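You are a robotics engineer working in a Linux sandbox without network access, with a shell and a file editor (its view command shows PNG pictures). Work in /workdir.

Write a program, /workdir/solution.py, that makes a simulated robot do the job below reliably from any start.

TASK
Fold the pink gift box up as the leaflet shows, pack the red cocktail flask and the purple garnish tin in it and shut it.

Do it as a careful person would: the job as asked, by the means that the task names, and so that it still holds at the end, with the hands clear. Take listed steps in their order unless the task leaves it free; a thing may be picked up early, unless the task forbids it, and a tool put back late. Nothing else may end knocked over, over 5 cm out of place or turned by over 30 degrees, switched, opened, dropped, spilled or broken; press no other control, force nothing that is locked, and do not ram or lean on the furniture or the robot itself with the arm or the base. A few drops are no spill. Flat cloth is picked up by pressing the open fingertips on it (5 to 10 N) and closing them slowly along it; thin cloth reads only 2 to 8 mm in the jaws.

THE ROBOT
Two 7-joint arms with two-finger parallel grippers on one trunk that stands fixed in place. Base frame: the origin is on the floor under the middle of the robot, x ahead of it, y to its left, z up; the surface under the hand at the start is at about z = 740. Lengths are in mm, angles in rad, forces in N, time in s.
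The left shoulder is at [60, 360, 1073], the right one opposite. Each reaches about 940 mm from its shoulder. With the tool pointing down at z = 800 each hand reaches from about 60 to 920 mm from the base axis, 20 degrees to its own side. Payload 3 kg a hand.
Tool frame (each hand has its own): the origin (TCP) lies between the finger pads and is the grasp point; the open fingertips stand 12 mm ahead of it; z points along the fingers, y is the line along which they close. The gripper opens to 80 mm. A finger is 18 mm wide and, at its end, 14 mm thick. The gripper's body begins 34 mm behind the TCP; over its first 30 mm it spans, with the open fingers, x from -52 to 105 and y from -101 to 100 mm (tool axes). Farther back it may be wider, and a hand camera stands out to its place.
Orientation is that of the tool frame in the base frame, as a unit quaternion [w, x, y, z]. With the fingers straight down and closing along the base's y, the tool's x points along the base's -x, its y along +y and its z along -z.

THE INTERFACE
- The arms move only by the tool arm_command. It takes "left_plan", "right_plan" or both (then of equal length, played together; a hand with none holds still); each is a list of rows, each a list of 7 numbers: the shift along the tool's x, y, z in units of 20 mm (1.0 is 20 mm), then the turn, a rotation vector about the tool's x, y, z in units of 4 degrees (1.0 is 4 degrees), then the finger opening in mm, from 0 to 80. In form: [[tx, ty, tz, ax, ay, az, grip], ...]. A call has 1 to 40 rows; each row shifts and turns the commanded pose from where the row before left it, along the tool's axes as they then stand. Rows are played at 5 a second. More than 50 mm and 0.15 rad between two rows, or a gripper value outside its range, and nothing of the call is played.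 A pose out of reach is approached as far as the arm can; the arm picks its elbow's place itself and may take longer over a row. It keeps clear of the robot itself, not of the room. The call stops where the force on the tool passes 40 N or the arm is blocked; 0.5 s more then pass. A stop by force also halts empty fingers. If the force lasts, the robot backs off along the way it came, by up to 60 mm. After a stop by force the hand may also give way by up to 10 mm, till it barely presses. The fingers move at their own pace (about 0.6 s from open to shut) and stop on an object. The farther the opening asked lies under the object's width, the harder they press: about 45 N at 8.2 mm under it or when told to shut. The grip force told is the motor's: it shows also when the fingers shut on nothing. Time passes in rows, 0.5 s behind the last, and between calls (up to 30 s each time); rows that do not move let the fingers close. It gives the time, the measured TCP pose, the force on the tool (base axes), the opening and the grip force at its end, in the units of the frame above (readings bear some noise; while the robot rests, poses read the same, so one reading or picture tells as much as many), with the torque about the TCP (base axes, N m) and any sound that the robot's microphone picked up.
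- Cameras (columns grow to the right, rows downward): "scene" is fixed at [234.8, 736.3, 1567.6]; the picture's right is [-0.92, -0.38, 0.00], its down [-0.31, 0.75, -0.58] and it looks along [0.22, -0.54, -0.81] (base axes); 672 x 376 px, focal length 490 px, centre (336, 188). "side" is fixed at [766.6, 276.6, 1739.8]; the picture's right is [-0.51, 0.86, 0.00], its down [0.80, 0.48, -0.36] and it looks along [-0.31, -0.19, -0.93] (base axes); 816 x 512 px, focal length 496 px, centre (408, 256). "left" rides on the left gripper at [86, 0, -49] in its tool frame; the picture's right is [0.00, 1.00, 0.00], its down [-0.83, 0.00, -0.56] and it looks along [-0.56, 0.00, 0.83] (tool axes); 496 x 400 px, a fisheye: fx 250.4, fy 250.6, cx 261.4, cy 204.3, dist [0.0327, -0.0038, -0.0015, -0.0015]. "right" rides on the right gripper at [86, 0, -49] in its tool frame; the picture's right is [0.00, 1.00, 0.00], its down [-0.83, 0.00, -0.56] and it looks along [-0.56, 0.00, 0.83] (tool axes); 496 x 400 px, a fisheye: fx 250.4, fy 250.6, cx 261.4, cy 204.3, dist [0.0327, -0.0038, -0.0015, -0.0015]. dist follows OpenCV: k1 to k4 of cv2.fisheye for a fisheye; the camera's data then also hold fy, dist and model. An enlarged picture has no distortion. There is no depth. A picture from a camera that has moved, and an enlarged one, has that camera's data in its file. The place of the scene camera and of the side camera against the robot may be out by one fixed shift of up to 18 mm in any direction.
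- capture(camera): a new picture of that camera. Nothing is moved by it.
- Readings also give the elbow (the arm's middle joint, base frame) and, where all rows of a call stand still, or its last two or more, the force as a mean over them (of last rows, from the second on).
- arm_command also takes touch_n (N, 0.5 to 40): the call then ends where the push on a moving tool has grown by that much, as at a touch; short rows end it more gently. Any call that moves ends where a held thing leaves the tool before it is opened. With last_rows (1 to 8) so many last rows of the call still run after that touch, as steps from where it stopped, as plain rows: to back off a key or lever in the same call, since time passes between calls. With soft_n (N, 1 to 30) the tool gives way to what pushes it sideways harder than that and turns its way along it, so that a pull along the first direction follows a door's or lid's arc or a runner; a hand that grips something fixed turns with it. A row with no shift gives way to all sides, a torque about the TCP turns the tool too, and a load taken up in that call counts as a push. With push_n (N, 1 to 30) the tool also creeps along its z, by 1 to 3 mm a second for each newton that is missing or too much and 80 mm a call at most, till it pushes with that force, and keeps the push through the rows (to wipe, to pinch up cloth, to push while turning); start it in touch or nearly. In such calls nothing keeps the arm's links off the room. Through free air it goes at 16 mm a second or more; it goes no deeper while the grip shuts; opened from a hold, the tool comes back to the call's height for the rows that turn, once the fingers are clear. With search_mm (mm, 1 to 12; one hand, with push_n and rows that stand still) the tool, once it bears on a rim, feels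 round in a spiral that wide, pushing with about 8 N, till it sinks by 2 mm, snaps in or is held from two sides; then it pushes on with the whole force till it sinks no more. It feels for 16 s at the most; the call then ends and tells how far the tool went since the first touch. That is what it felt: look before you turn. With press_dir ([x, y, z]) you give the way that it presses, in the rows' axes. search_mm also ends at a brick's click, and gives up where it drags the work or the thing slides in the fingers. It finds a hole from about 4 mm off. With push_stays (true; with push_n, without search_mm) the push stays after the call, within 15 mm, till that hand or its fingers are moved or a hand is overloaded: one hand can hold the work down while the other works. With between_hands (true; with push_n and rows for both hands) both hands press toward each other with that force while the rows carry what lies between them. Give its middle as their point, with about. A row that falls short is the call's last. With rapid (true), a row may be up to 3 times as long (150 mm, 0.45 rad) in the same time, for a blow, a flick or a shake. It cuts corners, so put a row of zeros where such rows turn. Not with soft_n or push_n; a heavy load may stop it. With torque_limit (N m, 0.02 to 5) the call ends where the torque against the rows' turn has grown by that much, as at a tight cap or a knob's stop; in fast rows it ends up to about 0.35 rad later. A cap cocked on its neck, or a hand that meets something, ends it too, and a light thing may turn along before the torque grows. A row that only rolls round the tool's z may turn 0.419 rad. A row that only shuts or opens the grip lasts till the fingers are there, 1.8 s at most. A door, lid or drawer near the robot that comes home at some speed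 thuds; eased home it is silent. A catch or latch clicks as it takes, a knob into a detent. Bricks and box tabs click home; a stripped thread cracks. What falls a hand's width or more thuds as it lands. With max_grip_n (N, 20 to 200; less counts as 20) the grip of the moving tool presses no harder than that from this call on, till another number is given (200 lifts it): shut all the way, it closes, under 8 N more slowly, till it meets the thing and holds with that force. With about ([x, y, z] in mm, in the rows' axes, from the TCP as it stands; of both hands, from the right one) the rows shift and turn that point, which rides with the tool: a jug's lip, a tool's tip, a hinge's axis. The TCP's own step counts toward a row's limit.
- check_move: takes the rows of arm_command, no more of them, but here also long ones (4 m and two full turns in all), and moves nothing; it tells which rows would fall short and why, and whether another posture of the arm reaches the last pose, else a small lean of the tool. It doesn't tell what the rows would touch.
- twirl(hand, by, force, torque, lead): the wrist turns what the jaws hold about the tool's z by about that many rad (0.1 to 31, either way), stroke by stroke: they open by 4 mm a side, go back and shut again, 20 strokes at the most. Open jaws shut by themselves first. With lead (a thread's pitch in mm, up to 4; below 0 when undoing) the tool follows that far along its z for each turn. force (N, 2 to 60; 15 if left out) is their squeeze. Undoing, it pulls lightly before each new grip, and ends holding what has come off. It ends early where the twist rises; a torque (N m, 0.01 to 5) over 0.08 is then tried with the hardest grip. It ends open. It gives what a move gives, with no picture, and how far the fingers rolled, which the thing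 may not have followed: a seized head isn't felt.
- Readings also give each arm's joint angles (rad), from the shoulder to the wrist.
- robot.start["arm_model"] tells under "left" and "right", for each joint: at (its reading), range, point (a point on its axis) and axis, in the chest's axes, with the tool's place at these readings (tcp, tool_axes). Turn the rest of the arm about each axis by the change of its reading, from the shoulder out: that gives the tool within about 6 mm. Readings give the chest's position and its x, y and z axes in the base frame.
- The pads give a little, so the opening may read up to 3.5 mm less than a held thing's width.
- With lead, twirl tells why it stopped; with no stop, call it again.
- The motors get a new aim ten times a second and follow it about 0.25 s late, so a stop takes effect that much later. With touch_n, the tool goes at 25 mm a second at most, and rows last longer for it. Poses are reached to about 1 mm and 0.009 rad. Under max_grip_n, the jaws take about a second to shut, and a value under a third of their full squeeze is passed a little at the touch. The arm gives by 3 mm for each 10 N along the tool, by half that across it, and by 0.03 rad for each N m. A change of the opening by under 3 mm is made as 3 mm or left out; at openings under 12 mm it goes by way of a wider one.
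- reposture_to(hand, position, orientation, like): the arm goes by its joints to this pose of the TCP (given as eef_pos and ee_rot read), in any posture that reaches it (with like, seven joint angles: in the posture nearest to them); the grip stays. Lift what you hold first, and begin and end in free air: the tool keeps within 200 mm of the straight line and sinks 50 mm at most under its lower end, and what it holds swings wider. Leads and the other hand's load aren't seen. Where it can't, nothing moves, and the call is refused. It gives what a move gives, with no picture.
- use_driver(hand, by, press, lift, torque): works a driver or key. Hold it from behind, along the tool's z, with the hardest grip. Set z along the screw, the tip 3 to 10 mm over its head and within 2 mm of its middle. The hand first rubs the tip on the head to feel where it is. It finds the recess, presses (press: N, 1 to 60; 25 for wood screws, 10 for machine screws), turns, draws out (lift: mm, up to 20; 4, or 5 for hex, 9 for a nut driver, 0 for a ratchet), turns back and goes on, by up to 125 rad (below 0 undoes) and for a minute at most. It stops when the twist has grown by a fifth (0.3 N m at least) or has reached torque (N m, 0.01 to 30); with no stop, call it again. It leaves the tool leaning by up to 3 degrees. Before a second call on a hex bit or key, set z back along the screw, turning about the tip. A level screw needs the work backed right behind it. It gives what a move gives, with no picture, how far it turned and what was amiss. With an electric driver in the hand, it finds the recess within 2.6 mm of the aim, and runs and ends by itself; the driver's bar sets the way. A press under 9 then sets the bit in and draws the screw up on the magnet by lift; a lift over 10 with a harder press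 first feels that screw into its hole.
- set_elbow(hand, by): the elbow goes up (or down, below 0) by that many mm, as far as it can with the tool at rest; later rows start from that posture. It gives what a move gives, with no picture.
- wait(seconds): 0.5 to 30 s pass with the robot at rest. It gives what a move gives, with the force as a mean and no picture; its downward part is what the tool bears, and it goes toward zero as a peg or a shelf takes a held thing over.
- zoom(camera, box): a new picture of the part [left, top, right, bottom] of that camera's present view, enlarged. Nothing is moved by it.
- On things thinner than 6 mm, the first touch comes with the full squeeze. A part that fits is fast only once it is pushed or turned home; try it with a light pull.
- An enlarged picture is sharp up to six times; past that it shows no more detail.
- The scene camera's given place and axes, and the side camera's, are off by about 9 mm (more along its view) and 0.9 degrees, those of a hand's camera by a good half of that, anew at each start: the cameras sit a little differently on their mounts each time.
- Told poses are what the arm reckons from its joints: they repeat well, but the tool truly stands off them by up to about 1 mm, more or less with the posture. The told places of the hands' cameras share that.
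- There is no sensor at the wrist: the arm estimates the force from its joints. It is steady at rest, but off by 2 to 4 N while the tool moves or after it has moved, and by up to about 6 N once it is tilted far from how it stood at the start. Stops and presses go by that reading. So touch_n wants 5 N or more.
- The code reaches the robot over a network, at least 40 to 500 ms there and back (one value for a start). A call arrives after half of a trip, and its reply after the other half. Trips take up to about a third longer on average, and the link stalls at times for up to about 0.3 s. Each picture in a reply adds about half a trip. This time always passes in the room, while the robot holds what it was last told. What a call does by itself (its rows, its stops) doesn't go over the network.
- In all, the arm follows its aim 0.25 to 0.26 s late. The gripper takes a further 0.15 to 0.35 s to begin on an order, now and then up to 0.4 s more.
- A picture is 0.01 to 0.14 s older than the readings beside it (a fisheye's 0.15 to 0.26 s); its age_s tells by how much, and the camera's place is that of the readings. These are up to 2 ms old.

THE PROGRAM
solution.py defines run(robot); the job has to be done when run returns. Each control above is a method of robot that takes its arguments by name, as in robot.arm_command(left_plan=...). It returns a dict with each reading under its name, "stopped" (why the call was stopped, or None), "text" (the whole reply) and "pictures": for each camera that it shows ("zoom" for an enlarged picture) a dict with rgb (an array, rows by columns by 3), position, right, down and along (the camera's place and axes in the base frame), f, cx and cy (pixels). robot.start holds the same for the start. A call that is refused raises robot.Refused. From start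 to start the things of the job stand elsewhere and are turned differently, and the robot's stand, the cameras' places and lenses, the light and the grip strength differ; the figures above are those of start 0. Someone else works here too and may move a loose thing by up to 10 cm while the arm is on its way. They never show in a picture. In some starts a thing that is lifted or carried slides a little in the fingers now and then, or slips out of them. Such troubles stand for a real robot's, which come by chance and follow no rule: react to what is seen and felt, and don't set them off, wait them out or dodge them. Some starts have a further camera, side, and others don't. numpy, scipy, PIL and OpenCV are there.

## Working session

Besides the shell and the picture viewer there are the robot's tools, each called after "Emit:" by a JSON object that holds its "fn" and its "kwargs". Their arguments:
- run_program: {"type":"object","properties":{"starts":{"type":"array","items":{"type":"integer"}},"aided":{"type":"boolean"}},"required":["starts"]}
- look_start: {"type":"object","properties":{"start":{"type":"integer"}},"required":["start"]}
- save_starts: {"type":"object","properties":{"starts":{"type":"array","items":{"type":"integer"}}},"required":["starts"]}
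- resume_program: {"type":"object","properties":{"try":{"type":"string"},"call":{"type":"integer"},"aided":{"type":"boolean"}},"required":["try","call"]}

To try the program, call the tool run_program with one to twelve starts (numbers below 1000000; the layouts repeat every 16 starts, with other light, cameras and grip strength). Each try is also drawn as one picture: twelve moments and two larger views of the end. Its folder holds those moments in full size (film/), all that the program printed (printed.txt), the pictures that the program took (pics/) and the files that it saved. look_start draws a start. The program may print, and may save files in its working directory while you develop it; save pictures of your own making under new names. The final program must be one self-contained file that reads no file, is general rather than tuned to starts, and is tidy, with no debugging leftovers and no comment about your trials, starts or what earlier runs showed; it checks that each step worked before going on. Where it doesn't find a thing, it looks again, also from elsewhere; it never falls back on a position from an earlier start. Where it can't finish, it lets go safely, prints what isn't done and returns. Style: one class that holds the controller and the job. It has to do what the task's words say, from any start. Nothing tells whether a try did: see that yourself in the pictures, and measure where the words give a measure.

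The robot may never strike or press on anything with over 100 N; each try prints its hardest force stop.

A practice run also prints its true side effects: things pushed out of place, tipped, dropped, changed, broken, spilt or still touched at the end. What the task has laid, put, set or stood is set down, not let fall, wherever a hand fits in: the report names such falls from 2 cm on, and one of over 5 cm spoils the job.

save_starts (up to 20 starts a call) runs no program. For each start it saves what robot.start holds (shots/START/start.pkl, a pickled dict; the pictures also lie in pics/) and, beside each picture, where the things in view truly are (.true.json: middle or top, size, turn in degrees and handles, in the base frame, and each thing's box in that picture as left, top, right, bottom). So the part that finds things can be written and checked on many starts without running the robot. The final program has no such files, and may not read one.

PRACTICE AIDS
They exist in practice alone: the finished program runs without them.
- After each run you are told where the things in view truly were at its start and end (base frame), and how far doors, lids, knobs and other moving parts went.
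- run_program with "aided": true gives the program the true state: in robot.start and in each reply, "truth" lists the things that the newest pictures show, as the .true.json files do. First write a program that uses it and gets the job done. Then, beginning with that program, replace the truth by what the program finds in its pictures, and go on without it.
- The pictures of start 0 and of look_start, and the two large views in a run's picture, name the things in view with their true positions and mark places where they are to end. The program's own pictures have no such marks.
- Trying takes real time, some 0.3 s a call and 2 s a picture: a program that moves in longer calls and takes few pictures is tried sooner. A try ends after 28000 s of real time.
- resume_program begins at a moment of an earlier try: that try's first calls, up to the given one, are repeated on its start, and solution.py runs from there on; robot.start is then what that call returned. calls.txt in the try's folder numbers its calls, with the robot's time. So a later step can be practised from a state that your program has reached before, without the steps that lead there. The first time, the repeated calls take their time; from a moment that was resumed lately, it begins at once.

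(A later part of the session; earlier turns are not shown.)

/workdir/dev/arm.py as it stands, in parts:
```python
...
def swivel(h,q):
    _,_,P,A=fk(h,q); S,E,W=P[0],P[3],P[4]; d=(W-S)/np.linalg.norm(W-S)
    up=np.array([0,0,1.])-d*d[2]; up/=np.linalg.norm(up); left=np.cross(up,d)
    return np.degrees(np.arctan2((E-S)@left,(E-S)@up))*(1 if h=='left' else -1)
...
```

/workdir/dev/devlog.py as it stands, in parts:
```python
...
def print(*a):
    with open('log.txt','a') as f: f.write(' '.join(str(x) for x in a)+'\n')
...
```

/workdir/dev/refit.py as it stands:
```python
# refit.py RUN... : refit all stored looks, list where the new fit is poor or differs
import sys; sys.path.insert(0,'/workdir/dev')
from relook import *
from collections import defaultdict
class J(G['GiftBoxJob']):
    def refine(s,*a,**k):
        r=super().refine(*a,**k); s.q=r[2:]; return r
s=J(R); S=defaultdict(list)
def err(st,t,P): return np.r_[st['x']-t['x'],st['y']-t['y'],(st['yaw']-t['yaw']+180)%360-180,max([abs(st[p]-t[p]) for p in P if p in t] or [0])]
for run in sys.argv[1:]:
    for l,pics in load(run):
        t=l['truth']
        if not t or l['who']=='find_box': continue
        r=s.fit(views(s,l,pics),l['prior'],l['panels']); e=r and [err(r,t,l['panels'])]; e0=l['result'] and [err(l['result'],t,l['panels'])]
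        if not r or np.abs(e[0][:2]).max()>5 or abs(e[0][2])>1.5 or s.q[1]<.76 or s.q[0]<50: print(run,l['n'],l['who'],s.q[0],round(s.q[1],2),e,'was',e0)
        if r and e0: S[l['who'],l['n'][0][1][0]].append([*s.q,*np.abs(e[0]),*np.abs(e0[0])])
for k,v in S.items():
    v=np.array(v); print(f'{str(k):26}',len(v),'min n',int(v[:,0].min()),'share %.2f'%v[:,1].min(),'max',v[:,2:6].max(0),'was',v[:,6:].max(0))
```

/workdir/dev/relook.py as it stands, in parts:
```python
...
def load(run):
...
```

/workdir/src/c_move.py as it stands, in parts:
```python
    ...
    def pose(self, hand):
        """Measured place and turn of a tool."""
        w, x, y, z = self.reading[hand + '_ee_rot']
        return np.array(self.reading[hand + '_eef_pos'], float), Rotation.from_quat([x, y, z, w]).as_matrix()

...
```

Emit:
{"fn": "run_program", "kwargs": {"starts": [32,35,39,44], "aided": true}}

```text
start 32: the program ran to its end; ended at 1022 s after 636 calls; force stops 0; side effects: none; picture: runs/047_start32/film.png
truly, at the start (base frame, mm): pink gift box middle [458.0, 306.0, 741.0], turned -176.0 degrees; red cocktail flask middle [666.0, -131.0, 749.0], turned -35.0 degrees; pink gift box inside top [458.0, 304.0, 743.0], turned -176.0 degrees; purple garnish tin middle [408.0, -93.0, 748.0], turned 162.0 degrees; pink gift box lid flap middle [481.0, -3.0, 741.0], turned to 0.0 degrees (shut 90.0, open 0.0); pink gift box left lid wing middle [567.0, 99.0, 741.0], turned to 0.0 degrees (shut 90.0, open 0.0); pink gift box lid middle [474.0, 95.0, 741.0], turned to 0.0 degrees (shut 90.0, open 0.0); pink gift box front wall middle [450.0, 414.0, 741.0], turned to -0.0 degrees (shut 90.0, open 0.0); pink gift box right front ear middle [348.0, 406.0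, 741.0], turned to -0.0 degrees (shut 90.0, open 0.0); pink gift box wall top middle [448.0, 444.0, 741.0], turned to -0.0 degrees (shut 90.0, open 0.0); pink gift box inner wall middle [446.0, 473.0, 741.0], turned to -0.0 degrees (shut 90.0, open 0.0); pink gift box right side middle [355.0, 298.0, 741.0], turned to -0.0 degrees (shut 90.0, open 0.0); pink gift box left front ear middle [553.0, 421.0, 741.0], turned to -0.0 degrees (shut 90.0, open 0.0); pink gift box right lid wing middle [382.0, 85.0, 741.0], turned to 0.0 degrees (shut 90.0, open 0.0); pink gift box left back ear middle [569.0, 207.0, 741.0], turned to 0.0 degrees (shut 90.0, open 0.0); pink gift box left side middle [561.0, 314.0, 741.0], turned to -0.0 degrees (shut 90.0, open 0.0)
truly, at the end (base frame, mm): pink gift box middle [450.0, 150.0, 741.0], turned 180.0 degrees; red cocktail flask middle [665.0, -127.0, 749.0], turned -34.0 degrees; pink gift box inside top [450.0, 148.0, 743.0], turned 180.0 degrees; purple garnish tin middle [557.0, -225.0, 748.0], turned 162.0 degrees; pink gift box lid flap middle [449.0, -119.0, 868.0], turned to 30.6 degrees (shut 90.0, open 0.0); pink gift box right lid wing middle [378.0, -35.0, 828.0], turned to 90.7 degrees (shut 90.0, open 0.0); pink gift box left lid wing middle [521.0, -35.0, 828.0], turned to 91.8 degrees (shut 90.0, open 0.0); pink gift box lid middle [450.0, -43.0, 809.0], turned to -0.1 degrees (shut 90.0, open 0.0); pink gift box back wall middle [450.0, 45.0, 755.0], turned to 31.3 degrees (shut 90.0, open 0.0); pink gift box right back ear middle [402.0, 69.0, 768.0], turned to 85.6 degrees (shut 90.0, open 0.0); pink gift box wall top middle [450.0, 228.0, 795.0], turned to 89.0 degrees (shut 90.0, open 0.0); pink gift box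 left back ear middle [498.0, 68.0, 768.0], turned to 83.9 degrees (shut 90.0, open 0.0); pink gift box front wall middle [450.0, 231.0, 768.0], turned to 89.5 degrees (shut 90.0, open 0.0); red oak chip tin middle [445.0, 770.0, 763.0], turned -90.0 degrees; pink gift box inner wall middle [450.0, 224.0, 768.0], turned to 90.2 degrees (shut 90.0, open 0.0); pink gift box right front ear middle [403.0, 228.0, 768.0], turned to 89.6 degrees (shut 90.0, open 0.0)
truly, parts that move: pink gift box lid flap turns from 90 (shut) to 0 (open) degrees: 0 at the start, 0 to 86.9 on the way, 30.6 at the end; pink gift box left lid wing turns from 90 (shut) to 0 (open) degrees: 0 at the start, 0 to 153.5 on the way, 91.8 at the end; pink gift box lid turns from 90 (shut) to 0 (open) degrees: 0 at the start, -1 to 7.4 on the way, -0.1 at the end; pink gift box front wall turns from 90 (shut) to 0 (open) degrees: -0 at the start, -1.2 to 91.3 on the way, 89.5 at the end; pink gift box right front ear turns from 90 (shut) to 0 (open) degrees: -0 at the start, -0 to 144.5 on the way, 89.6 at the end; pink gift box wall top turns from 90 (shut) to 0 (open) degrees: -0 at the start, -0.1 to 97.1 on the way, 89 at the end; pink gift box inner wall turns from 90 (shut) to 0 (open) degrees: -0 at the start, -0.1 to 109.5 on the way, 90.2 at the end; pink gift box right side turns from 90 (shut) to 0 (open) degrees: -0 at the start, -0.1 to 126.5 on the way, 89.4 at the end

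start 35: the program ran to its end; ended at 614 s after 413 calls; force stops 3, the hardest at 51 N; side effects: none; picture: runs/047_start35/film.png
truly, at the start (base frame, mm): pink gift box middle [649.0, 300.0, 741.0], turned 17.0 degrees; red cocktail flask middle [631.0, -22.0, 749.0], turned 77.0 degrees; pink gift box inside top [649.0, 301.0, 743.0], turned 17.0 degrees; purple garnish tin middle [865.0, 46.0, 748.0], turned 150.0 degrees; pink gift box left lid wing middle [497.0, 477.0, 741.0], turned to 0.0 degrees (shut 90.0, open 0.0); pink gift box left back ear middle [519.0, 372.0, 741.0], turned to 0.0 degrees (shut 90.0, open 0.0); pink gift box lid middle [586.0, 501.0, 741.0], turned to 0.0 degrees (shut 90.0, open 0.0); pink gift box back wall middle [617.0, 403.0, 741.0], turned to -0.0 degrees (shut 90.0, open 0.0); pink gift box left side middle [551.0, 269.0, 741.0], turned to -0.0 degrees (shut 90.0, open 0.0); pink gift box lid flap middle [557.0, 595.0, 741.0], turned to 0.0 degrees (shut 90.0, open 0.0); pink gift box right lid wing middle [673.0, 532.0, 741.0], turned to 0.0 degrees (shut 90.0, open 0.0); pink gift box right back ear middle [715.0, 433.0, 741.0], turned to 0.0 degrees (shut 90.0, open 0.0); pink gift box left front ear middle [583.0, 166.0, 741.0], turned to -0.0 degrees (shut 90.0, open 0.0); pink gift box right side middle [748.0, 331.0, 741.0], turned to -0.0 degrees (shut 90.0, open 0.0); pink gift box front wall middle [682.0, 196.0, 741.0], turned to -0.0 degrees (shut 90.0, open 0.0)
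truly, at the end (base frame, mm): pink gift box middle [533.0, 259.0, 741.0], turned -176.0 degrees; red cocktail flask middle [758.0, -67.0, 749.0], turned 77.0 degrees; pink gift box inside top [533.0, 258.0, 743.0], turned -176.0 degrees; purple garnish tin middle [865.0, 46.0, 748.0], turned 150.0 degrees; pink gift box inner wall middle [526.0, 363.0, 807.0], turned to 64.2 degrees (shut 90.0, open 0.0); pink gift box wall top middle [526.0, 378.0, 784.0], turned to 16.1 degrees (shut 90.0, open 0.0); pink gift box right front ear middle [475.0, 338.0, 773.0], turned to 83.1 degrees (shut 90.0, open 0.0); pink gift box front wall middle [527.0, 359.0, 761.0], turned to 47.6 degrees (shut 90.0, open 0.0); pink gift box lid flap middle [553.0, -49.0, 762.0], turned to 1.2 degrees (shut 90.0, open 0.0); pink gift box left front ear middle [583.0, 344.0, 775.0], turned to 83.5 degrees (shut 90.0, open 0.0); pink gift box right lid wing middle [455.0, 40.0, 754.0], turned to 1.4 degrees (shut 90.0, open 0.0); pink gift box right side middle [452.0, 254.0, 768.0], turned to 78.7 degrees (shut 90.0, open 0.0); pink gift box lid middle [547.0, 49.0, 753.0], turned to -1.0 degrees (shut 90.0, open 0.0); pink gift box left side middle [617.0, 265.0, 767.0], turned to 74.3 degrees (shut 90.0, open 0.0); pink gift box left lid wing middle [639.0, 52.0, 754.0], turned to 0.3 degrees (shut 90.0, open 0.0); pink gift box right back ear middle [486.0, 175.0, 773.0], turned to 84.6 degrees (shut 90.0, open 0.0)
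truly, parts that move: pink gift box left lid wing turns from 90 (shut) to 0 (open) degrees: 0 at the start, 0 to 0.3 on the way, 0.3 at the end; pink gift box left back ear turns from 90 (shut) to 0 (open) degrees: 0 at the start, 0 to 142.3 on the way, 82.7 at the end; pink gift box lid turns from 90 (shut) to 0 (open) degrees: 0 at the start, -1.3 to 5 on the way, -1 at the end; pink gift box back wall turns from 90 (shut) to 0 (open) degrees: -0 at the start, -2.7 to 27.4 on the way, 5.8 at the end; pink gift box left side turns from 90 (shut) to 0 (open) degrees: -0 at the start, -0 to 126 on the way, 74.3 at the end; pink gift box lid flap turns from 90 (shut) to 0 (open) degrees: 0 at the start, 0 to 1.3 on the way, 1.2 at the end; pink gift box right lid wing turns from 90 (shut) to 0 (open) degrees: 0 at the start, 0 to 1.5 on the way, 1.4 at the end; pink gift box right back ear turns from 90 (shut) to 0 (open) degrees: 0 at the start, 0 to 144.8 on the way, 84.6 at the end

start 39: the program ran to its end; ended at 880 s after 527 calls; force stops 0; side effects: none; picture: runs/047_start39/film.png
truly, at the start (base frame, mm): pink gift box middle [638.0, 234.0, 741.0], turned 161.0 degrees; red cocktail flask middle [784.0, -68.0, 749.0], turned -30.0 degrees; pink gift box inside top [638.0, 232.0, 743.0], turned 161.0 degrees; purple garnish tin middle [594.0, -173.0, 748.0], turned -81.0 degrees; pink gift box right side middle [540.0, 266.0, 741.0], turned to -0.0 degrees (shut 90.0, open 0.0); pink gift box right back ear middle [506.0, 164.0, 741.0], turned to 0.0 degrees (shut 90.0, open 0.0); pink gift box back wall middle [604.0, 131.0, 741.0], turned to -0.0 degrees (shut 90.0, open 0.0); pink gift box right front ear middle [575.0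, 368.0, 741.0], turned to -0.0 degrees (shut 90.0, open 0.0); pink gift box right lid wing middle [482.0, 59.0, 741.0], turned to 0.0 degrees (shut 90.0, open 0.0); pink gift box front wall middle [673.0, 336.0, 741.0], turned to -0.0 degrees (shut 90.0, open 0.0); pink gift box lid middle [571.0, 33.0, 741.0], turned to -0.0 degrees (shut 90.0, open 0.0); pink gift box wall top middle [682.0, 365.0, 741.0], turned to -0.0 degrees (shut 90.0, open 0.0); pink gift box lid flap middle [540.0, -60.0, 741.0], turned to 0.0 degrees (shut 90.0, open 0.0); pink gift box left side middle [736.0, 201.0, 741.0], turned to -0.0 degrees (shut 90.0, open 0.0); pink gift box left back ear middle [702.0, 99.0, 741.0], turned to 0.0 degrees (shut 90.0, open 0.0); pink gift box inner wall middle [691.0, 393.0, 741.0], turned to -0.0 degrees (shut 90.0, open 0.0)
truly, at the end (base frame, mm): pink gift box middle [600.0, 171.0, 741.0], turned -178.0 degrees; red cocktail flask middle [594.0, 189.0, 752.0], turned -89.0 degrees; pink gift box inside top [600.0, 169.0, 743.0], turned -178.0 degrees; purple garnish tin middle [599.0, 135.0, 751.0], turned -171.0 degrees; pink gift box lid flap middle [608.0, -108.0, 826.0], turned to 69.5 degrees (shut 90.0, open 0.0); pink gift box right lid wing middle [534.0, -33.0, 801.0], turned to 89.3 degrees (shut 90.0, open 0.0); pink gift box lid middle [606.0, -34.0, 781.0], turned to 1.5 degrees (shut 90.0, open 0.0); pink gift box left lid wing middle [678.0, -29.0, 801.0], turned to 90.0 degrees (shut 90.0, open 0.0); pink gift box wall top middle [598.0, 249.0, 795.0], turned to 89.5 degrees (shut 90.0, open 0.0); pink gift box right back ear middle [555.0, 90.0, 768.0], turned to 87.2 degrees (shut 90.0, open 0.0); pink gift box front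 wall middle [598.0, 253.0, 768.0], turned to 89.5 degrees (shut 90.0, open 0.0); pink gift box inner wall middle [598.0, 246.0, 768.0], turned to 89.8 degrees (shut 90.0, open 0.0); pink gift box back wall middle [603.0, 64.0, 749.0], turned to 16.7 degrees (shut 90.0, open 0.0); pink gift box left front ear middle [645.0, 251.0, 768.0], turned to 89.6 degrees (shut 90.0, open 0.0); pink gift box left back ear middle [650.0, 90.0, 768.0], turned to 82.4 degrees (shut 90.0, open 0.0); pink gift box right side middle [524.0, 169.0, 768.0], turned to 90.1 degrees (shut 90.0, open 0.0)
truly, parts that move: pink gift box right side turns from 90 (shut) to 0 (open) degrees: -0 at the start, -0 to 126.4 on the way, 90.1 at the end; pink gift box right back ear turns from 90 (shut) to 0 (open) degrees: 0 at the start, 0 to 147.8 on the way, 87.2 at the end; pink gift box back wall turns from 90 (shut) to 0 (open) degrees: -0 at the start, -0.5 to 84 on the way, 16.7 at the end; pink gift box right front ear turns from 90 (shut) to 0 (open) degrees: -0 at the start, -0 to 142.2 on the way, 89.6 at the end; pink gift box right lid wing turns from 90 (shut) to 0 (open) degrees: 0 at the start, -0.1 to 149.5 on the way, 89.3 at the end; pink gift box front wall turns from 90 (shut) to 0 (open) degrees: -0 at the start, -0.9 to 91.2 on the way, 89.5 at the end; pink gift box lid turns from 90 (shut) to 0 (open) degrees: -0 at the start, -0.3 to 14.1 on the way, 1.5 at the end; pink gift box wall top turns from 90 (shut) to 0 (open) degrees: -0 at the start, -0.1 to 97 on the way, 89.5 at the end

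start 44: the program ran to its end; ended at 998 s after 581 calls; force stops 0; side effects: none; picture: runs/047_start44/film.png
truly, at the start (base frame, mm): pink gift box middle [540.0, 20.0, 741.0], turned -161.0 degrees; red cocktail flask middle [736.0, -340.0, 749.0], turned 154.0 degrees; pink gift box inside top [541.0, 19.0, 743.0], turned -161.0 degrees; purple garnish tin middle [437.0, -267.0, 748.0], turned 166.0 degrees; pink gift box front wall middle [505.0, 122.0, 741.0], turned to -0.0 degrees (shut 90.0, open 0.0); pink gift box right front ear middle [408.0, 88.0, 741.0], turned to -0.0 degrees (shut 90.0, open 0.0); pink gift box right side middle [443.0, -14.0, 741.0], turned to -0.0 degrees (shut 90.0, open 0.0); pink gift box wall top middle [495.0, 151.0, 741.0], turned to -0.0 degrees (shut 90.0, open 0.0); pink gift box inner wall middle [485.0, 178.0, 741.0], turned to -0.0 degrees (shut 90.0, open 0.0); pink gift box left front ear middle [602.0, 156.0, 741.0], turned to -0.0 degrees (shut 90.0, open 0.0); pink gift box left side middle [638.0, 54.0, 741.0], turned to -0.0 degrees (shut 90.0, open 0.0); pink gift box back wall middle [576.0, -82.0, 741.0], turned to -0.0 degrees (shut 90.0, open 0.0); pink gift box right back ear middle [479.0, -115.0, 741.0], turned to 0.0 degrees (shut 90.0, open 0.0); pink gift box right lid wing middle [524.0, -213.0, 741.0], turned to 0.0 degrees (shut 90.0, open 0.0); pink gift box lid flap middle [643.0, -272.0, 741.0], turned to 0.0 degrees (shut 90.0, open 0.0); pink gift box left back ear middle [673.0, -47.0, 741.0], turned to 0.0 degrees (shut 90.0, open 0.0)
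truly, at the end (base frame, mm): pink gift box middle [454.0, 152.0, 741.0], turned -180.0 degrees; red cocktail flask middle [450.0, 172.0, 752.0], turned 90.0 degrees; pink gift box inside top [454.0, 151.0, 743.0], turned -180.0 degrees; purple garnish tin middle [452.0, 113.0, 751.0], turned 76.0 degrees; pink gift box lid flap middle [454.0, -71.0, 881.0], turned to 67.8 degrees (shut 90.0, open 0.0); pink gift box right lid wing middle [381.0, -18.0, 819.0], turned to 87.1 degrees (shut 90.0, open 0.0); pink gift box lid middle [454.0, -32.0, 803.0], turned to 46.3 degrees (shut 90.0, open 0.0); pink gift box left lid wing middle [526.0, -18.0, 819.0], turned to 89.7 degrees (shut 90.0, open 0.0); red oak chip tin middle [445.0, 620.0, 763.0], turned -90.0 degrees; blue almond dish middle [550.0, 615.0, 754.0], turned -90.0 degrees; small whisky glass middle [550.0, 697.0, 780.0], turned -90.0 degrees; oak smoker top middle [442.0, 713.0, 759.0], turned -90.0 degrees; pink gift box wall top middle [454.0, 231.0, 795.0], turned to 90.0 degrees (shut 90.0, open 0.0); pink gift box right back ear middle [407.0, 72.0, 768.0], turned to 86.3 degrees (shut 90.0, open 0.0); pink gift box back wall middle [454.0, 44.0, 743.0], turned to 3.5 degrees (shut 90.0, open 0.0); pink gift box left back ear middle [502.0, 70.0, 768.0], turned to 82.4 degrees (shut 90.0, open 0.0)
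truly, parts that move: pink gift box front wall turns from 90 (shut) to 0 (open) degrees: -0 at the start, -1.8 to 91.4 on the way, 89.5 at the end; pink gift box right front ear turns from 90 (shut) to 0 (open) degrees: -0 at the start, -0 to 170.1 on the way, 89.6 at the end; pink gift box right side turns from 90 (shut) to 0 (open) degrees: -0 at the start, -0 to 127.2 on the way, 89.9 at the end; pink gift box wall top turns from 90 (shut) to 0 (open) degrees: -0 at the start, -0.4 to 97.5 on the way, 90 at the end; pink gift box inner wall turns from 90 (shut) to 0 (open) degrees: -0 at the start, -0.2 to 104.2 on the way, 89.2 at the end; pink gift box left front ear turns from 90 (shut) to 0 (open) degrees: -0 at the start, -0 to 140.5 on the way, 89.6 at the end; pink gift box left side turns from 90 (shut) to 0 (open) degrees: -0 at the start, -0 to 132.5 on the way, 89.2 at the end; pink gift box back wall turns from 90 (shut) to 0 (open) degrees: -0 at the start, -0.7 to 90.5 on the way, 3.5 at the end
```

```bash
cd /workdir; cat > dev/brief.sh <<'E'
#!/bin/bash
# brief.sh RUN : steps, troubles and notes only
for d in /workdir/runs/$1*; do echo "--- $d"; grep -v '^\[' $d/log.txt | grep -v 'held thing left\|^edge' | awk '/^==/{sub(/^== /,""); printf "%s; ",$0; next}{print "\n" substr($0,1,190)}' | grep -v '^$' | sed 's/ the / /g;s/fold in a //g;s/the commanded pose.*//;s/(the readings.*//' | awk '{print substr($0,length($0)>260?length($0)-260:1)}'; grep FAILED $d/log.txt | cut -c1-120 | head -${2:-3}; done
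E
chmod +x dev/brief.sh; dev/brief.sh 047 2 | cut -c1-260
```

```text
--- /workdir/runs/047_start32
#0 survey table; #19 make room; #52 raise near side; 
     check ['row 22, 24, 25, 26, 27 (row 22: joint 2, 4 at its end (1 is at shoulder); short by 18.0 mm and 0.0 rad; another posture of arm reaches last pose)']
#78 raise far side; #118 set sides upright; #158 front ear; #176 front ear; #184 back ear; #209 back ear; #218 raise front wall; #244 lock front wall; 
  NOTE #264 squeeze/roll_front: heard: click, click
#272 make room; #280 crease a wing; #303 crease a wing; #326 crease flap; #349 raise back wall; 
  NOTE #370 raise_back/step: right hand out of reach, approached as far as arm can: row 39 (row 39: joint 1 at its end (1 is at shoulder); short by 8.0 mm and 0.017 rad)
raise back wall: a pose is out of reach
  NOTE #373 let_go/stand_clear: right hand out of reach, approached as far as arm can: row 2 (row 2: joint 1 at its end (1 is at shoulder); short by 31.0 mm and 0.0 rad)
The right hand does not come free: a pose is out of reach
  NOTE #407 raise_back/step: right hand out of reach, approached as far as arm can: row 26 (row 26: joint 1 at its end (1 is at shoulder); short by 5.0 mm and 0.017 rad)
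raise back wall: a pose is out of reach
  NOTE #410 let_go/stand_clear: right hand out of reach, approached as far as arm can: row 1 (row 1: joint 1 at its end (1 is at shoulder); short by 10.0 mm and 0.0 rad)
The right hand does not come free: a pose is out of reach
  NOTE #457 raise_back/step: right hand out of reach, approached as far as arm can: row 26 (row 26: joint 1 at its end (1 is at shoulder); short by 9.0 mm and 0.017 rad)
raise back wall: a pose is out of reach
  NOTE #460 let_go/stand_clear: right hand out of reach, approached as far as arm can: row 1 (row 1: joint 1 at its end (1 is at shoulder); short by 10.0 mm and 0.0 rad)
The right hand does not come free: a pose is out of reach
#472 pack flask; 
     check ['row 11, 12 (row 11: joint 1 at its end (1 is at shoulder); short by 40.0 mm and 0.105 rad; another posture of arm reaches last pose)']
     check ['row 16, 17, 18 (row 16: joint 1 at its end (1 is at shoulder); short by 17.0 mm and 0.0 rad; another posture of arm reaches last pose)']
     check ['row 12, 13, 16 (row 12: joint 1 at its end (1 is at shoulder); short by 39.0 mm and 0.105 rad; another posture of arm reaches last pose)']
     check ['row 21 (row 21: arm would meet other arm; short by 40.0 mm and 0.0 rad; another posture of arm reaches last pose)']
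pack flask: right hand finds no way
     check ['row 11, 12 (row 11: joint 1 at its end (1 is at shoulder); short by 42.0 mm and 0.105 rad; another posture of arm reaches last pose)']
     check ['row 16, 17 (row 16: joint 1 at its end (1 is at shoulder); short by 18.0 mm and 0.0 rad; another posture of arm reaches last pose)']
     check ['row 12, 13, 16 (row 12: joint 1 at its end (1 is at shoulder); short by 40.0 mm and 0.105 rad; another posture of arm reaches last pose)']
     check ['row 20 (row 20: arm would meet other arm; short by 32.0 mm and 0.0 rad; another posture of arm reaches last pose)']
pack flask: right hand finds no way
     check ['row 11, 12 (row 11: joint 1 at its end (1 is at shoulder); short by 43.0 mm and 0.105 rad; another posture of arm reaches last pose)']
     check ['row 16, 17 (row 16: joint 1 at its end (1 is at shoulder); short by 19.0 mm and 0.0 rad; another posture of arm reaches last pose)']
     check ['row 12, 13, 17 (row 12: joint 1 at its end (1 is at shoulder); short by 41.0 mm and 0.105 rad; another posture of arm reaches last pose)']
     check ['row 20 (row 20: arm would meet other arm; short by 32.0 mm and 0.0 rad; another posture of arm reaches last pose)']
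pack flask: right hand finds no way
     check ['row 11, 12 (row 11: joint 1 at its end (1 is at shoulder); short by 43.0 mm and 0.105 rad; another posture of arm reaches last pose)']
     check ['row 16, 17, 18 (row 16: joint 1 at its end (1 is at shoulder); short by 18.0 mm and 0.0 rad; another posture of arm reaches last pose)']
     check ['row 12, 13, 16 (row 12: joint 1 at its end (1 is at shoulder); short by 41.0 mm and 0.105 rad; another posture of arm reaches last pose)']
     check ['row 20 (row 20: arm would meet other arm; short by 27.0 mm and 0.0 rad; another posture of arm reaches last pose)']
pack flask: right hand finds no way
Stopped: could not pack flask. Not done: packing, shutting box.
END 1021.5 T(450,150,90) fr90 ri89 in90 ba31 fl31 w+91 fe+90 be+86 w-92 be-84
[695] #385 find_box l n283 0.68 FAILED T(453,148,90) fr90 ri89 in90 ba25 fl30 w+91 fe+90 be+86 w-92 fe-90 be-83
[695] #385 find_box l n201 0.52 FAILED T(453,148,90) fr90 ri89 in90 ba25 fl30 w+91 fe+90 be+86 w-92 fe-90 be-83
--- /workdir/runs/047_start35
#0 survey table; #19 make room; #61 raise near side; 
     check ['row 12, 14, 15, 16 (row 12: arm is stretched; short by 46.0 mm and 0.122 rad; no clear posture reaches last pose from here)']
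#88 raise far side; #128 set sides upright; #166 turn blank round; #191 front ear; #209 front ear; #217 back ear; #240 back ear; #248 raise front wall; #274 lock front wall; 
  NOTE #281 squeeze/roll_front: stopped in row 3 (left hand): force on tool passed its limit at 51 N 
lock front wall: stopped in row 3 (left hand): force on tool passed its limit at 51 N 
lock front wall: not done yet
  NOTE #355 squeeze/roll_front: stopped in row 3 (left hand): force on tool passed its limit at 47 N 
lock front wall: stopped in row 3 (left hand): force on tool passed its limit at 47 N 
  NOTE #387 squeeze/roll_front: stopped in row 3 (left hand): force on tool passed its limit at 44 N 
lock front wall: stopped in row 3 (left hand): force on tool passed its limit at 44 N 
Stopped: could not lock front wall. Not done: front wall, back wall and lid, packing, shutting box.
END 614.2 T(533,259,94) fr48 ri16 in64 s+79 fe+83 be+85 s-74 fe-84
[598] #401 find_box l n235 0.64 FAILED T(533,259,94) fr48 ri16 in64 s+79 fe+83 be+85 s-74 fe-84 be-83
[598] #401 find_box l n232 0.63 FAILED T(533,259,94) fr48 ri16 in64 s+79 fe+83 be+85 s-74 fe-84 be-83
--- /workdir/runs/047_start39
#0 survey table; #19 make room; #76 raise near side; #101 raise far side; #144 set sides upright; #183 front ear; #200 front ear; #208 back ear; #231 back ear; #240 raise front wall; #265 lock front wall; 
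  NOTE #286 squeeze/roll_front: heard: click, click
#294 make room; #300 crease a wing; #323 crease a wing; #345 crease flap; #368 raise back wall; #398 pack flask; #454 pack tin; #482 shut lid; 
The box is folded, packed and shut.
END 879.9 T(600,171,92) fr90 ri90 in90 ba17 fl70 w+89 fe+90 be+87 w-90 fe-90 be-82
--- /workdir/runs/047_start44
#0 survey table; #19 raise near side; #48 raise far side; #88 set sides upright; #127 front ear; #145 front ear; 
  NOTE #149 fold_ear/<lambda>: left hand out of reach, approached as far as arm can: row 18 (row 18: arm would meet other arm; short by 5.0 mm and 0.0 rad)
front ear: a pose is out of reach
#163 back ear; #201 back ear; #210 raise front wall; #239 lock front wall; 
  NOTE #262 squeeze/roll_front: heard: click, click
#270 make room; #278 crease a wing; #303 crease a wing; 
  NOTE #316 travel/prise: right hand out of reach, approached as far as arm can: row 6 (row 6: arm would meet other arm; short by 28.0 mm and 0.07 rad)
crease a wing: a pose is out of reach
#349 crease flap; #371 raise back wall; #402 pack flask; #438 pack tin; #462 shut lid; 
shut lid: box does not look as it should
  NOTE #544 lower_lid/shut_lid: right hand out of reach, approached as far as arm can: row 7 (row 7: arm would meet other arm; short by 8.0 mm and 0.0 rad)
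shut lid: a pose is out of reach
shut lid: box does not look as it should
shut lid: box does not look as it should
Stopped: could not shut lid. Not done: shutting box.
END 997.8 T(454,152,90) ri90 ba4 li46 fl68 w+87 be+86 w-90 be-82
[883] #500 shut_lid r n86 0.59 FAILED T(455,167,92) fr90 ri90 in89 li53 fl41 s+90 w+91 fe+90 be+87 s-89 w-90 fe-90
[969] #561 clamp r n5 0.13 FAILED T(454,152,90) ri90 in89 li58 fl106 s+90 w+87 fe+90 be+86 s-89 w-90 be-82
```

```bash
cd /workdir; sed -n '/#368 raise the back/,$p' runs/047_start39/log.txt | cut -c1-130; python3 dev/trace.py 047_start39 386 392 | cut -c1-150; python3 dev/trace.py 047_start39 495 520 | cut -c1-170
```

```text
== #368 raise the back wall
[636] #374 clamp r n153 0.99 (603,160,90) e[-0.2  1.4  0.1] s+90
[639] #377 pinch_side l n100 0.97 (602,160,90) e[-0.9  1.4  0.1] s+96/89
[644] #382 clamp r n151 1.00 (603,161,90) e[-0.5  1.5  0.1] 
[680] #398 raise_back r n218 0.96 (604,160,90) e[-0.5  1.2  0.1] ba41/38 fl30/28
== #398 pack the flask
[700] #414 flask (array([793.5, -88.8]), 59) ([793.0, -90.0, 749.0], 59.0, 0)
[718] #428 flask (array([795.4, -85. ]), 59) ([795.0, -87.0, 749.0], 59.0, 0)
[726] #434 pack l n73 1.00 (601,167,91) e[-0.7  1.4 -0. ] ba41/33
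[735] #439 flask (array([795.9, -83.5]), 59) ([795.0, -87.0, 749.0], 59.0, 0)
[746] #447 deliver l n73 1.00 (601,167,91) e[-0.6  1.5  0. ] ba41/33
[757] #454 flask (array([600.5, 190. ]), 360) ([596.0, 188.0, 752.0], 1.0, 0)
== #454 pack the tin
[757] #456 pack l n75 1.00 (601,171,91) e[-0.6  1.3  0.1] ba41/33
[762] #460 tin (array([ 742., -174.]), 315) ([740.0, -176.0, 748.0], 8.0, 0)
[774] #468 deliver l n75 1.00 (601,171,91) e[-0.7  1.3  0.1] ba41/33
[786] #475 tin None ([599.0, 134.0, 751.0], -82.0, 0)
[796] #482 tin (array([606., 128.]), 90) ([599.0, 134.0, 751.0], -82.0, 0)
== #482 shut the lid
[801] #486 clamp r n250 0.95 (601,171,91) e[-0.2  1.4  0.1] s+91/90
[806] #489 pinch_side l n107 0.92 (601,171,92) e[-0.2  1.1  0.8] s+93/90
[811] #494 clamp r n218 0.97 (600,172,91) e[-0.1  1.4 -0.1] 
[834] #505 shut_lid l n56 0.92 (599,173,92) e[-1.2  1.8 -0.1] ba90/17 li69/2 fl42
[865] #518 shut_lid r n135 0.76 (600,172,92) e[-0.1  1.1  0. ] ba109 li89/2 fl88/70
The box is folded, packed and shut.
END 879.9 T(600,171,92) fr90 ri90 in90 ba17 fl70 w+89 fe+90 be+87 w-90 fe-90 be-82
#386 651 fold_back/raise_back r[-295.4  -32.    24. ] F[-1 -1  1] g59.5 T(603,160,90) fr90 ri90 in90 fl48 s+90 w+89 fe+90 be+86 s-89 w-90 fe-90 
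#387 653 raise_back/grip r[-295.5  -32.9   24.7] F[-1  0  1] g2.7 T(603,160,91) fl68 
#388 661 fold_back/raise_back r[-66.6 -33.4 234.9] F[-4  2 -2] g2.7 T(605,158,91) ba84 li9 fl4 be+89 
#389 662 fold_back/raise_back r[-66.3 -33.2 234.8] F[-4  2 -2] g2.7  
#390 669 raise_back/dwell T(605,159,91) 
#391 673 fold_back/raise_back r[-234.3  -32.6  165.3] F[1 1 0] g2.7 T(604,159,90) li4 fl45 be+87 s-89 
#392 674 raise_back/let_go r[-233.8  -33.3  166.3] F[ 1  1 -1] g2.7  
#496 815 lower_lid/travel r[-281.8   -1.    76. ] F[-4  1  1] g0.0 T(600,171,91) fr90 ri90 in90 fl93 s+90 w+89 fe+90 be+87 s-89 w-90 fe-90 
#497 820 shut_lid/lower_lid r[-134.2   -0.   187.4] F[-5 -1  4] g0.0 d[ 0.  -0.1  2.7] T(601,171,91) li14 fl129 be+88 
#498 821 shut_lid/lower_lid r[-131.3    1.1  169.7] F[0 0 1] g79.6 be+87 be-82 
#499 823 shut_lid/lower_lid r[-79.7   0.6 160.3] F[-2  1  0] g79.6 ba17 
#500 824 shut_lid/lower_lid l[41.4 76.5 32.9] F[-2  2  0] g2.7 T(600,171,92) 
#501 826 lower_lid/grip l[41.4 76.5 32.9] F[-2  2  0] g29.6  
#502 828 shut_lid/lower_lid l[220.1  21.1 130. ] F[-2  2  2] g79.6  
#503 832 shut_lid/lower_lid r[-52.3   0.4  68.4] F[-1  1  2] g79.6 fe-90 
#504 834 shut_lid/lower_lid r[-47.    0.5  62.8] F[-3  2  0] g79.6  
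#506 837 shut_box/shut_lid l[104.3  -0.7  96.9] F[-1  3  0] g0.0  
#507 840 shut_box/shut_lid l[77.4 -0.9 70.6] F[ 2  2 -1] g0.0  
#508 841 shut_box/shut_lid l[76.5 -1.1 68.4] F[2 2 0] g0.0 r[-45.6   0.6  60.8] F[-2  1  0] g79.6  
#509 843 shut_box/shut_lid l[77.9 -1.  64.5] F[1 1 1] g0.0 r[-44.6   0.3  58.7] F[0 0 0] g79.6  
#510 844 shut_box/shut_lid l[78.4 -1.  62.6] F[-1  2  1] g0.0 r[-43.7   0.8  56.5] F[-2  0  0] g79.6  
#511 846 shut_box/shut_lid l[160.6  -0.4 119.6] F[0 2 1] g0.0  
#512 849 shut_box/shut_lid r[-43.    0.5  50.8] F[-2  0  1] g79.6  
#513 858 shut_lid/dwell  
#514 861 shut_box/shut_lid r[-63.7   0.1 150.4] F[-1  0  0] g79.6 w-90 
#515 862 travel/straighten r[-63.6   0.3 149.7] F[-2  0  0] g79.6  
#517 865 look/travel r[-200.8   69.7  260.1] F[0 1 1] g79.6 fl70 
#519 866 stand_clear/let_go l[161.   -0.6 119.9] F[-1  1  1] g0.0  
#520 868 let_go/grip l[161.   -0.5 119.9] F[-1  1  1] g36.0  
```

```bash
cd /workdir; python3 dev/trace.py 047_start35 276 283 | cut -c1-150; python3 dev/trace.py 047_start39 267 273 | cut -c1-150; python3 dev/trace.py 047_start32 246 252 | cut -c1-150; python3 - <<'E'
import pickle,numpy as np,sys
sys.path.insert(0,'dev'); from arm import *
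np.set_printoptions(precision=2,suppress=True,linewidth=200)
print(np.array(AM['right']['range']).T)
rec=pickle.load(open('runs/047_start32/dev.pkl','rb'))[2]
for x in rec:
    if 345<=x['n']<=373 and 'right' in x['hands']: print(x['n'],x['who'][-25:],np.array(x['r']['right_joint angles']),np.array(x['r']['right_eef_pos']).round())
E
```

```text
#276 429 roll_front/travel l[217.7  -0.6  45.8] F[-3  0 -3] g55.0 T(560,179,89) fr50 s+90 fe+87 be+85 s-73 fe-84 be-84 
#277 432 fold_front/roll_front l[122.5  -0.3  60.7] F[ 0 -1 -2] g54.7 fr87 ri4 in3 fe+90 fe-89 
#278 434 fold_front/roll_front l[105.4  -2.3  58.4] F[ 6 -4 -1] g53.4 d[ 4.1 -2.3  1.4] T(561,176,88) fr91 ri24 in10 fe+109 fe-97 
#279 437 fold_front/roll_front l[70.8 -2.4 45.3] F[ 3 -1  6] g54.6 d[ 2.  -2.4  3.8] T(562,175,88) ri82 in12 fe+111 s-90 fe-115 
#280 439 roll_front/squeeze l[63.2 -3.1 46. ] F[10  7 26] g40.1 d[ 4.4 -3.1 12. ] ri83 in16 s+91 fe+108 s-92 fe-114 
#281 440 roll_front/squeeze l[61.9 -5.3 48.6] F[-2 -3  2] g35.1 d[ 3.  -5.2 23. ] T(564,176,88) fr90 ri86 in12 s+90 fe+90 s-91 fe-110 stopped in row 3
#282 441 stand_clear/let_go l[62.2 -5.3 48.2] F[-1 -2  3] g36.0 fr89 s-90 fe-107 
#283 442 let_go/grip l[62.2 -5.3 48.2] F[-2 -2  3] g35.9 s-91 
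#267 424 roll_front/travel l[218.2  -0.1  45.3] F[0 0 1] g55.1 T(604,160,90) fr49 s+90 fe+87 be+87 s-76 fe-81 be-82 
#268 427 fold_front/roll_front l[122.5  -0.7  61.3] F[1 2 2] g54.7 fr88 ri4 fe+90 s-75 fe-89 
#269 429 fold_front/roll_front l[104.9  -1.5  57.8] F[ 8 -1  0] g54.1 d[ 3.7 -1.4  0.8] T(605,158,89) fr91 ri29 in10 fe+109 s-76 fe-97 
#270 432 fold_front/roll_front l[71.7 -1.7 47.6] F[ 5  3 12] g54.7 d[ 3.  -1.6  6. ] T(605,157,89) ri71 in20 fe+106 s-86 fe-105 
#271 434 roll_front/squeeze l[60.7 -1.1 36.3] F[7 3 5] g40.5 d[ 1.7 -1.   2.3] T(605,158,89) fr90 ri92 in23 fe+90 s-90 fe-93 
#272 436 roll_front/squeeze l[62.7 -1.9 29.6] F[ 8  3 10] g34.7 d[ 2.9 -1.8  4.3] ri97 in34 fe-92 
#273 438 roll_front/squeeze l[66.8 -2.2 24.1] F[-3  4  2] g29.9 d[ 2.8 -2.1  5.2] fr88 ri95 in51 fe-90 stopped in row 3 (left hand): the held thing le
#246 421 roll_front/travel l[217.    0.   45.7] F[-1  0 -1] g54.8 T(453,151,90) fr50 s+90 fe+87 be+85 s-78 fe-82 be-82 
#247 424 fold_front/roll_front l[123.1   0.1  61.5] F[ 0 -1  0] g54.7 fr87 ri4 in3 fe+89 s-77 fe-89 
#248 427 fold_front/roll_front l[104.7  -1.2  58.2] F[ 5 -2  0] g53.6 d[ 3.5 -1.1  1.2] T(454,149,89) fr91 ri28 in10 fe+110 fe-96 
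#249 430 fold_front/roll_front l[70.3 -0.7 45.7] F[ 3  2 12] g54.7 d[ 1.6 -0.7  4.1] T(454,148,89) ri66 in30 fe+104 s-86 fe-101 
#250 433 roll_front/squeeze l[59.8 -0.2 35.4] F[1 0 4] g40.9 fr90 ri88 in29 fe+90 s-89 fe-94 
#251 434 roll_front/squeeze l[62.2 -0.7 28.4] F[5 1 9] g34.3 d[ 2.5 -0.5  3. ] ri97 in35 s-90 fe-92 
#252 437 roll_front/squeeze l[64.9  0.3 20.4] F[ 1 -1  4] g28.9 fr89 ri96 in54 fe-90 stopped in row 5 (left hand): the held thing left the tool; the c
[[-2.86 -1.73 -2.86  0.1  -2.86 -0.58 -3.65]
 [ 2.86  1.73  2.86  3.04  2.86  3.12  2.08]]
345 old_back/crease_flap/fold [ 2.05 -0.79 -1.78  2.52 -1.17  0.85 -0.38] [ 455. -189.  847.]
348 k/crease_flap/look/travel [ 1.59 -0.66 -1.43  2.73 -0.99  0.81  0.22] [ 416. -243.  892.]
352 mp/look/travel/straighten [ 1.5  -0.46 -1.32  2.75 -0.78  0.66  0.07] [ 416. -243.  892.]
354 se_back/clamp/look/travel [ 2.49 -0.5  -1.84  2.4  -0.74  0.75 -0.36] [434. -51. 892.]
365 se_back/travel/straighten [ 2.4  -0.75 -1.73  2.37 -1.    0.92 -0.2 ] [434. -52. 893.]
367 ld_back/raise_back/travel [ 2.3  -0.69 -2.15  2.51 -0.83  0.29  0.83] [ 482. -163.  812.]
368 code/fold_back/raise_back [ 2.49 -0.73 -2.33  2.45 -0.92  0.2   0.92] [ 482. -149.  776.]
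369 fold_back/raise_back/grip [ 2.49 -0.73 -2.33  2.45 -0.92  0.2   0.92] [ 482. -149.  775.]
370 code/fold_back/raise_back [ 2.86 -1.06 -1.62  1.78 -1.1   1.57  1.45] [483.  70. 987.]
371 d_back/stand_clear/let_go [ 2.85 -1.06 -1.62  1.78 -1.1   1.57  1.45] [483.  70. 987.]
372 k/stand_clear/let_go/grip [ 2.86 -1.06 -1.62  1.78 -1.1   1.57  1.45] [483.  70. 987.]
373 d_back/stand_clear/let_go [ 2.86 -0.99 -1.64  1.76 -1.03  1.56  1.42] [ 484.   70. 1007.]
```

```bash
cd /workdir; grep -n -i "set_elbow" -r dev/*.py runs/043_start0/calls.txt | head -3; python3 - <<'E'
import pickle,numpy as np,sys
sys.path.insert(0,'dev'); from arm import *
np.set_printoptions(precision=2,suppress=True,linewidth=200)
rec=pickle.load(open('runs/047_start32/dev.pkl','rb'))[2]; last=np.zeros(7)
for x in rec:
    q=np.array(x['r']['right_joint angles'])
    if 272<=x['n']<=348 and 'right' in x['hands'] and (abs(q[2]-last[2])>.12 or x['control']=='reposture_to'): print(x['n'],x['who'][-22:],q,np.array(x['r']['right_eef_pos']).round(),round(swivel('right',q))); last=q
for r in ('047_start44','047_start39','047_start35'):
    rec=pickle.load(open(f'runs/{r}/dev.pkl','rb'))[2]
    for h in ('left','right'):
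        Q=np.array([x['r'][h+'_joint angles'] for x in rec]); print(r,h,Q.min(0),Q.max(0))
E
```

```text
dev/x1.py:30:            s.call('set_elbow',hand=h,by=-60); rec(f'{h} elbow-60'); print(s.reading['text'][:300].replace('\n','|'))
dev/x1.py:34:            s.call('set_elbow',hand=h,by=300); rec(f'{h} elbow+300'); s.aim[h]=s.pose(h)
dev/x1.py:35:            s.call('set_elbow',hand=h,by=-30); rec(f'{h} elbow-30'); s.aim[h]=s.pose(h)
273 park/travel/straighten [ 0.35  0.12  0.35  2.46 -0.08  0.57 -0.81] [430. -48. 893.] 2
275 /make_room/park/travel [ 0.26 -0.34  0.2   2.51  0.08  0.97  0.4 ] [ 441. -170. 1041.] -4
282 rease_wing/look/travel [ 0.31 -0.17  0.03  2.82  0.01  0.49 -0.45] [ 410. -238.  891.] 0
295 crease_wing/fold/prise [ 0.56  0.39  0.15  2.65 -0.51  0.13  1.24] [329. -76. 752.] 3
296 crease_wing/fold/prise [ 0.34  0.32  0.33  2.67 -0.48  0.2   1.13] [343. -77. 780.] 6
299 _back/crease_wing/fold [ 0.09  0.01  0.58  2.79 -0.01  0.34  0.69] [ 357. -124.  847.] 0
302 rease_wing/look/travel [ 0.07 -0.17  0.28  2.81  0.1   0.5  -0.53] [ 413. -241.  892.] -3
314 rise/travel/straighten [ 0.3  -0.16  0.03  2.81  0.02  0.5  -0.47] [ 412. -241.  892.] 0
316 wing/fold/prise/travel [ 2.73 -1.08 -2.17  1.88 -1.2   0.92  1.11] [588. -72. 758.] 48
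322 _back/crease_wing/fold [ 2.44 -0.87 -1.97  2.14 -1.07  0.93  1.09] [ 556. -122.  848.] 45
325 rease_wing/look/travel [ 1.65 -0.87 -1.49  2.68 -1.15  0.98  0.28] [ 424. -242.  892.] 50
337 rise/travel/straighten [ 1.62 -0.69 -1.46  2.7  -1.01  0.83  0.2 ] [ 423. -242.  892.] 39
339 flap/fold/prise/travel [ 2.27 -0.87 -2.1   2.47 -1.45  0.73 -0.18] [ 453. -199.  759.] 43
345 _back/crease_flap/fold [ 2.05 -0.79 -1.78  2.52 -1.17  0.85 -0.38] [ 455. -189.  847.] 44
348 rease_flap/look/travel [ 1.59 -0.66 -1.43  2.73 -0.99  0.81  0.22] [ 416. -243.  892.] 38
047_start44 left [-2.52 -0.69 -1.13  2.1  -1.19 -0.31 -3.2 ] [1.88 0.81 2.71 2.98 2.21 1.18 1.89]
047_start44 right [-1.79 -0.48 -0.91  1.55 -2.52 -0.3  -1.96] [2.08 1.23 2.3  2.81 1.63 1.34 2.07]
047_start39 left [-0.56 -0.5  -0.58  1.51 -0.29  0.2  -3.08] [0.89 0.93 0.35 2.64 1.76 1.   1.39]
047_start39 right [-1.02 -0.34 -0.74  0.81 -1.15 -0.09 -2.54] [1.65 1.26 1.31 2.52 1.33 1.61 1.96]
047_start35 left [-0.52 -0.5  -0.56  1.48 -2.17 -0.04 -2.98] [0.87 0.84 0.52 2.79 1.65 1.29 1.85]
047_start35 right [-0.54 -0.4  -0.79  0.86 -0.81 -0.13 -2.41] [1.8  1.2  0.8  2.56 0.41 1.45 2.07]
```

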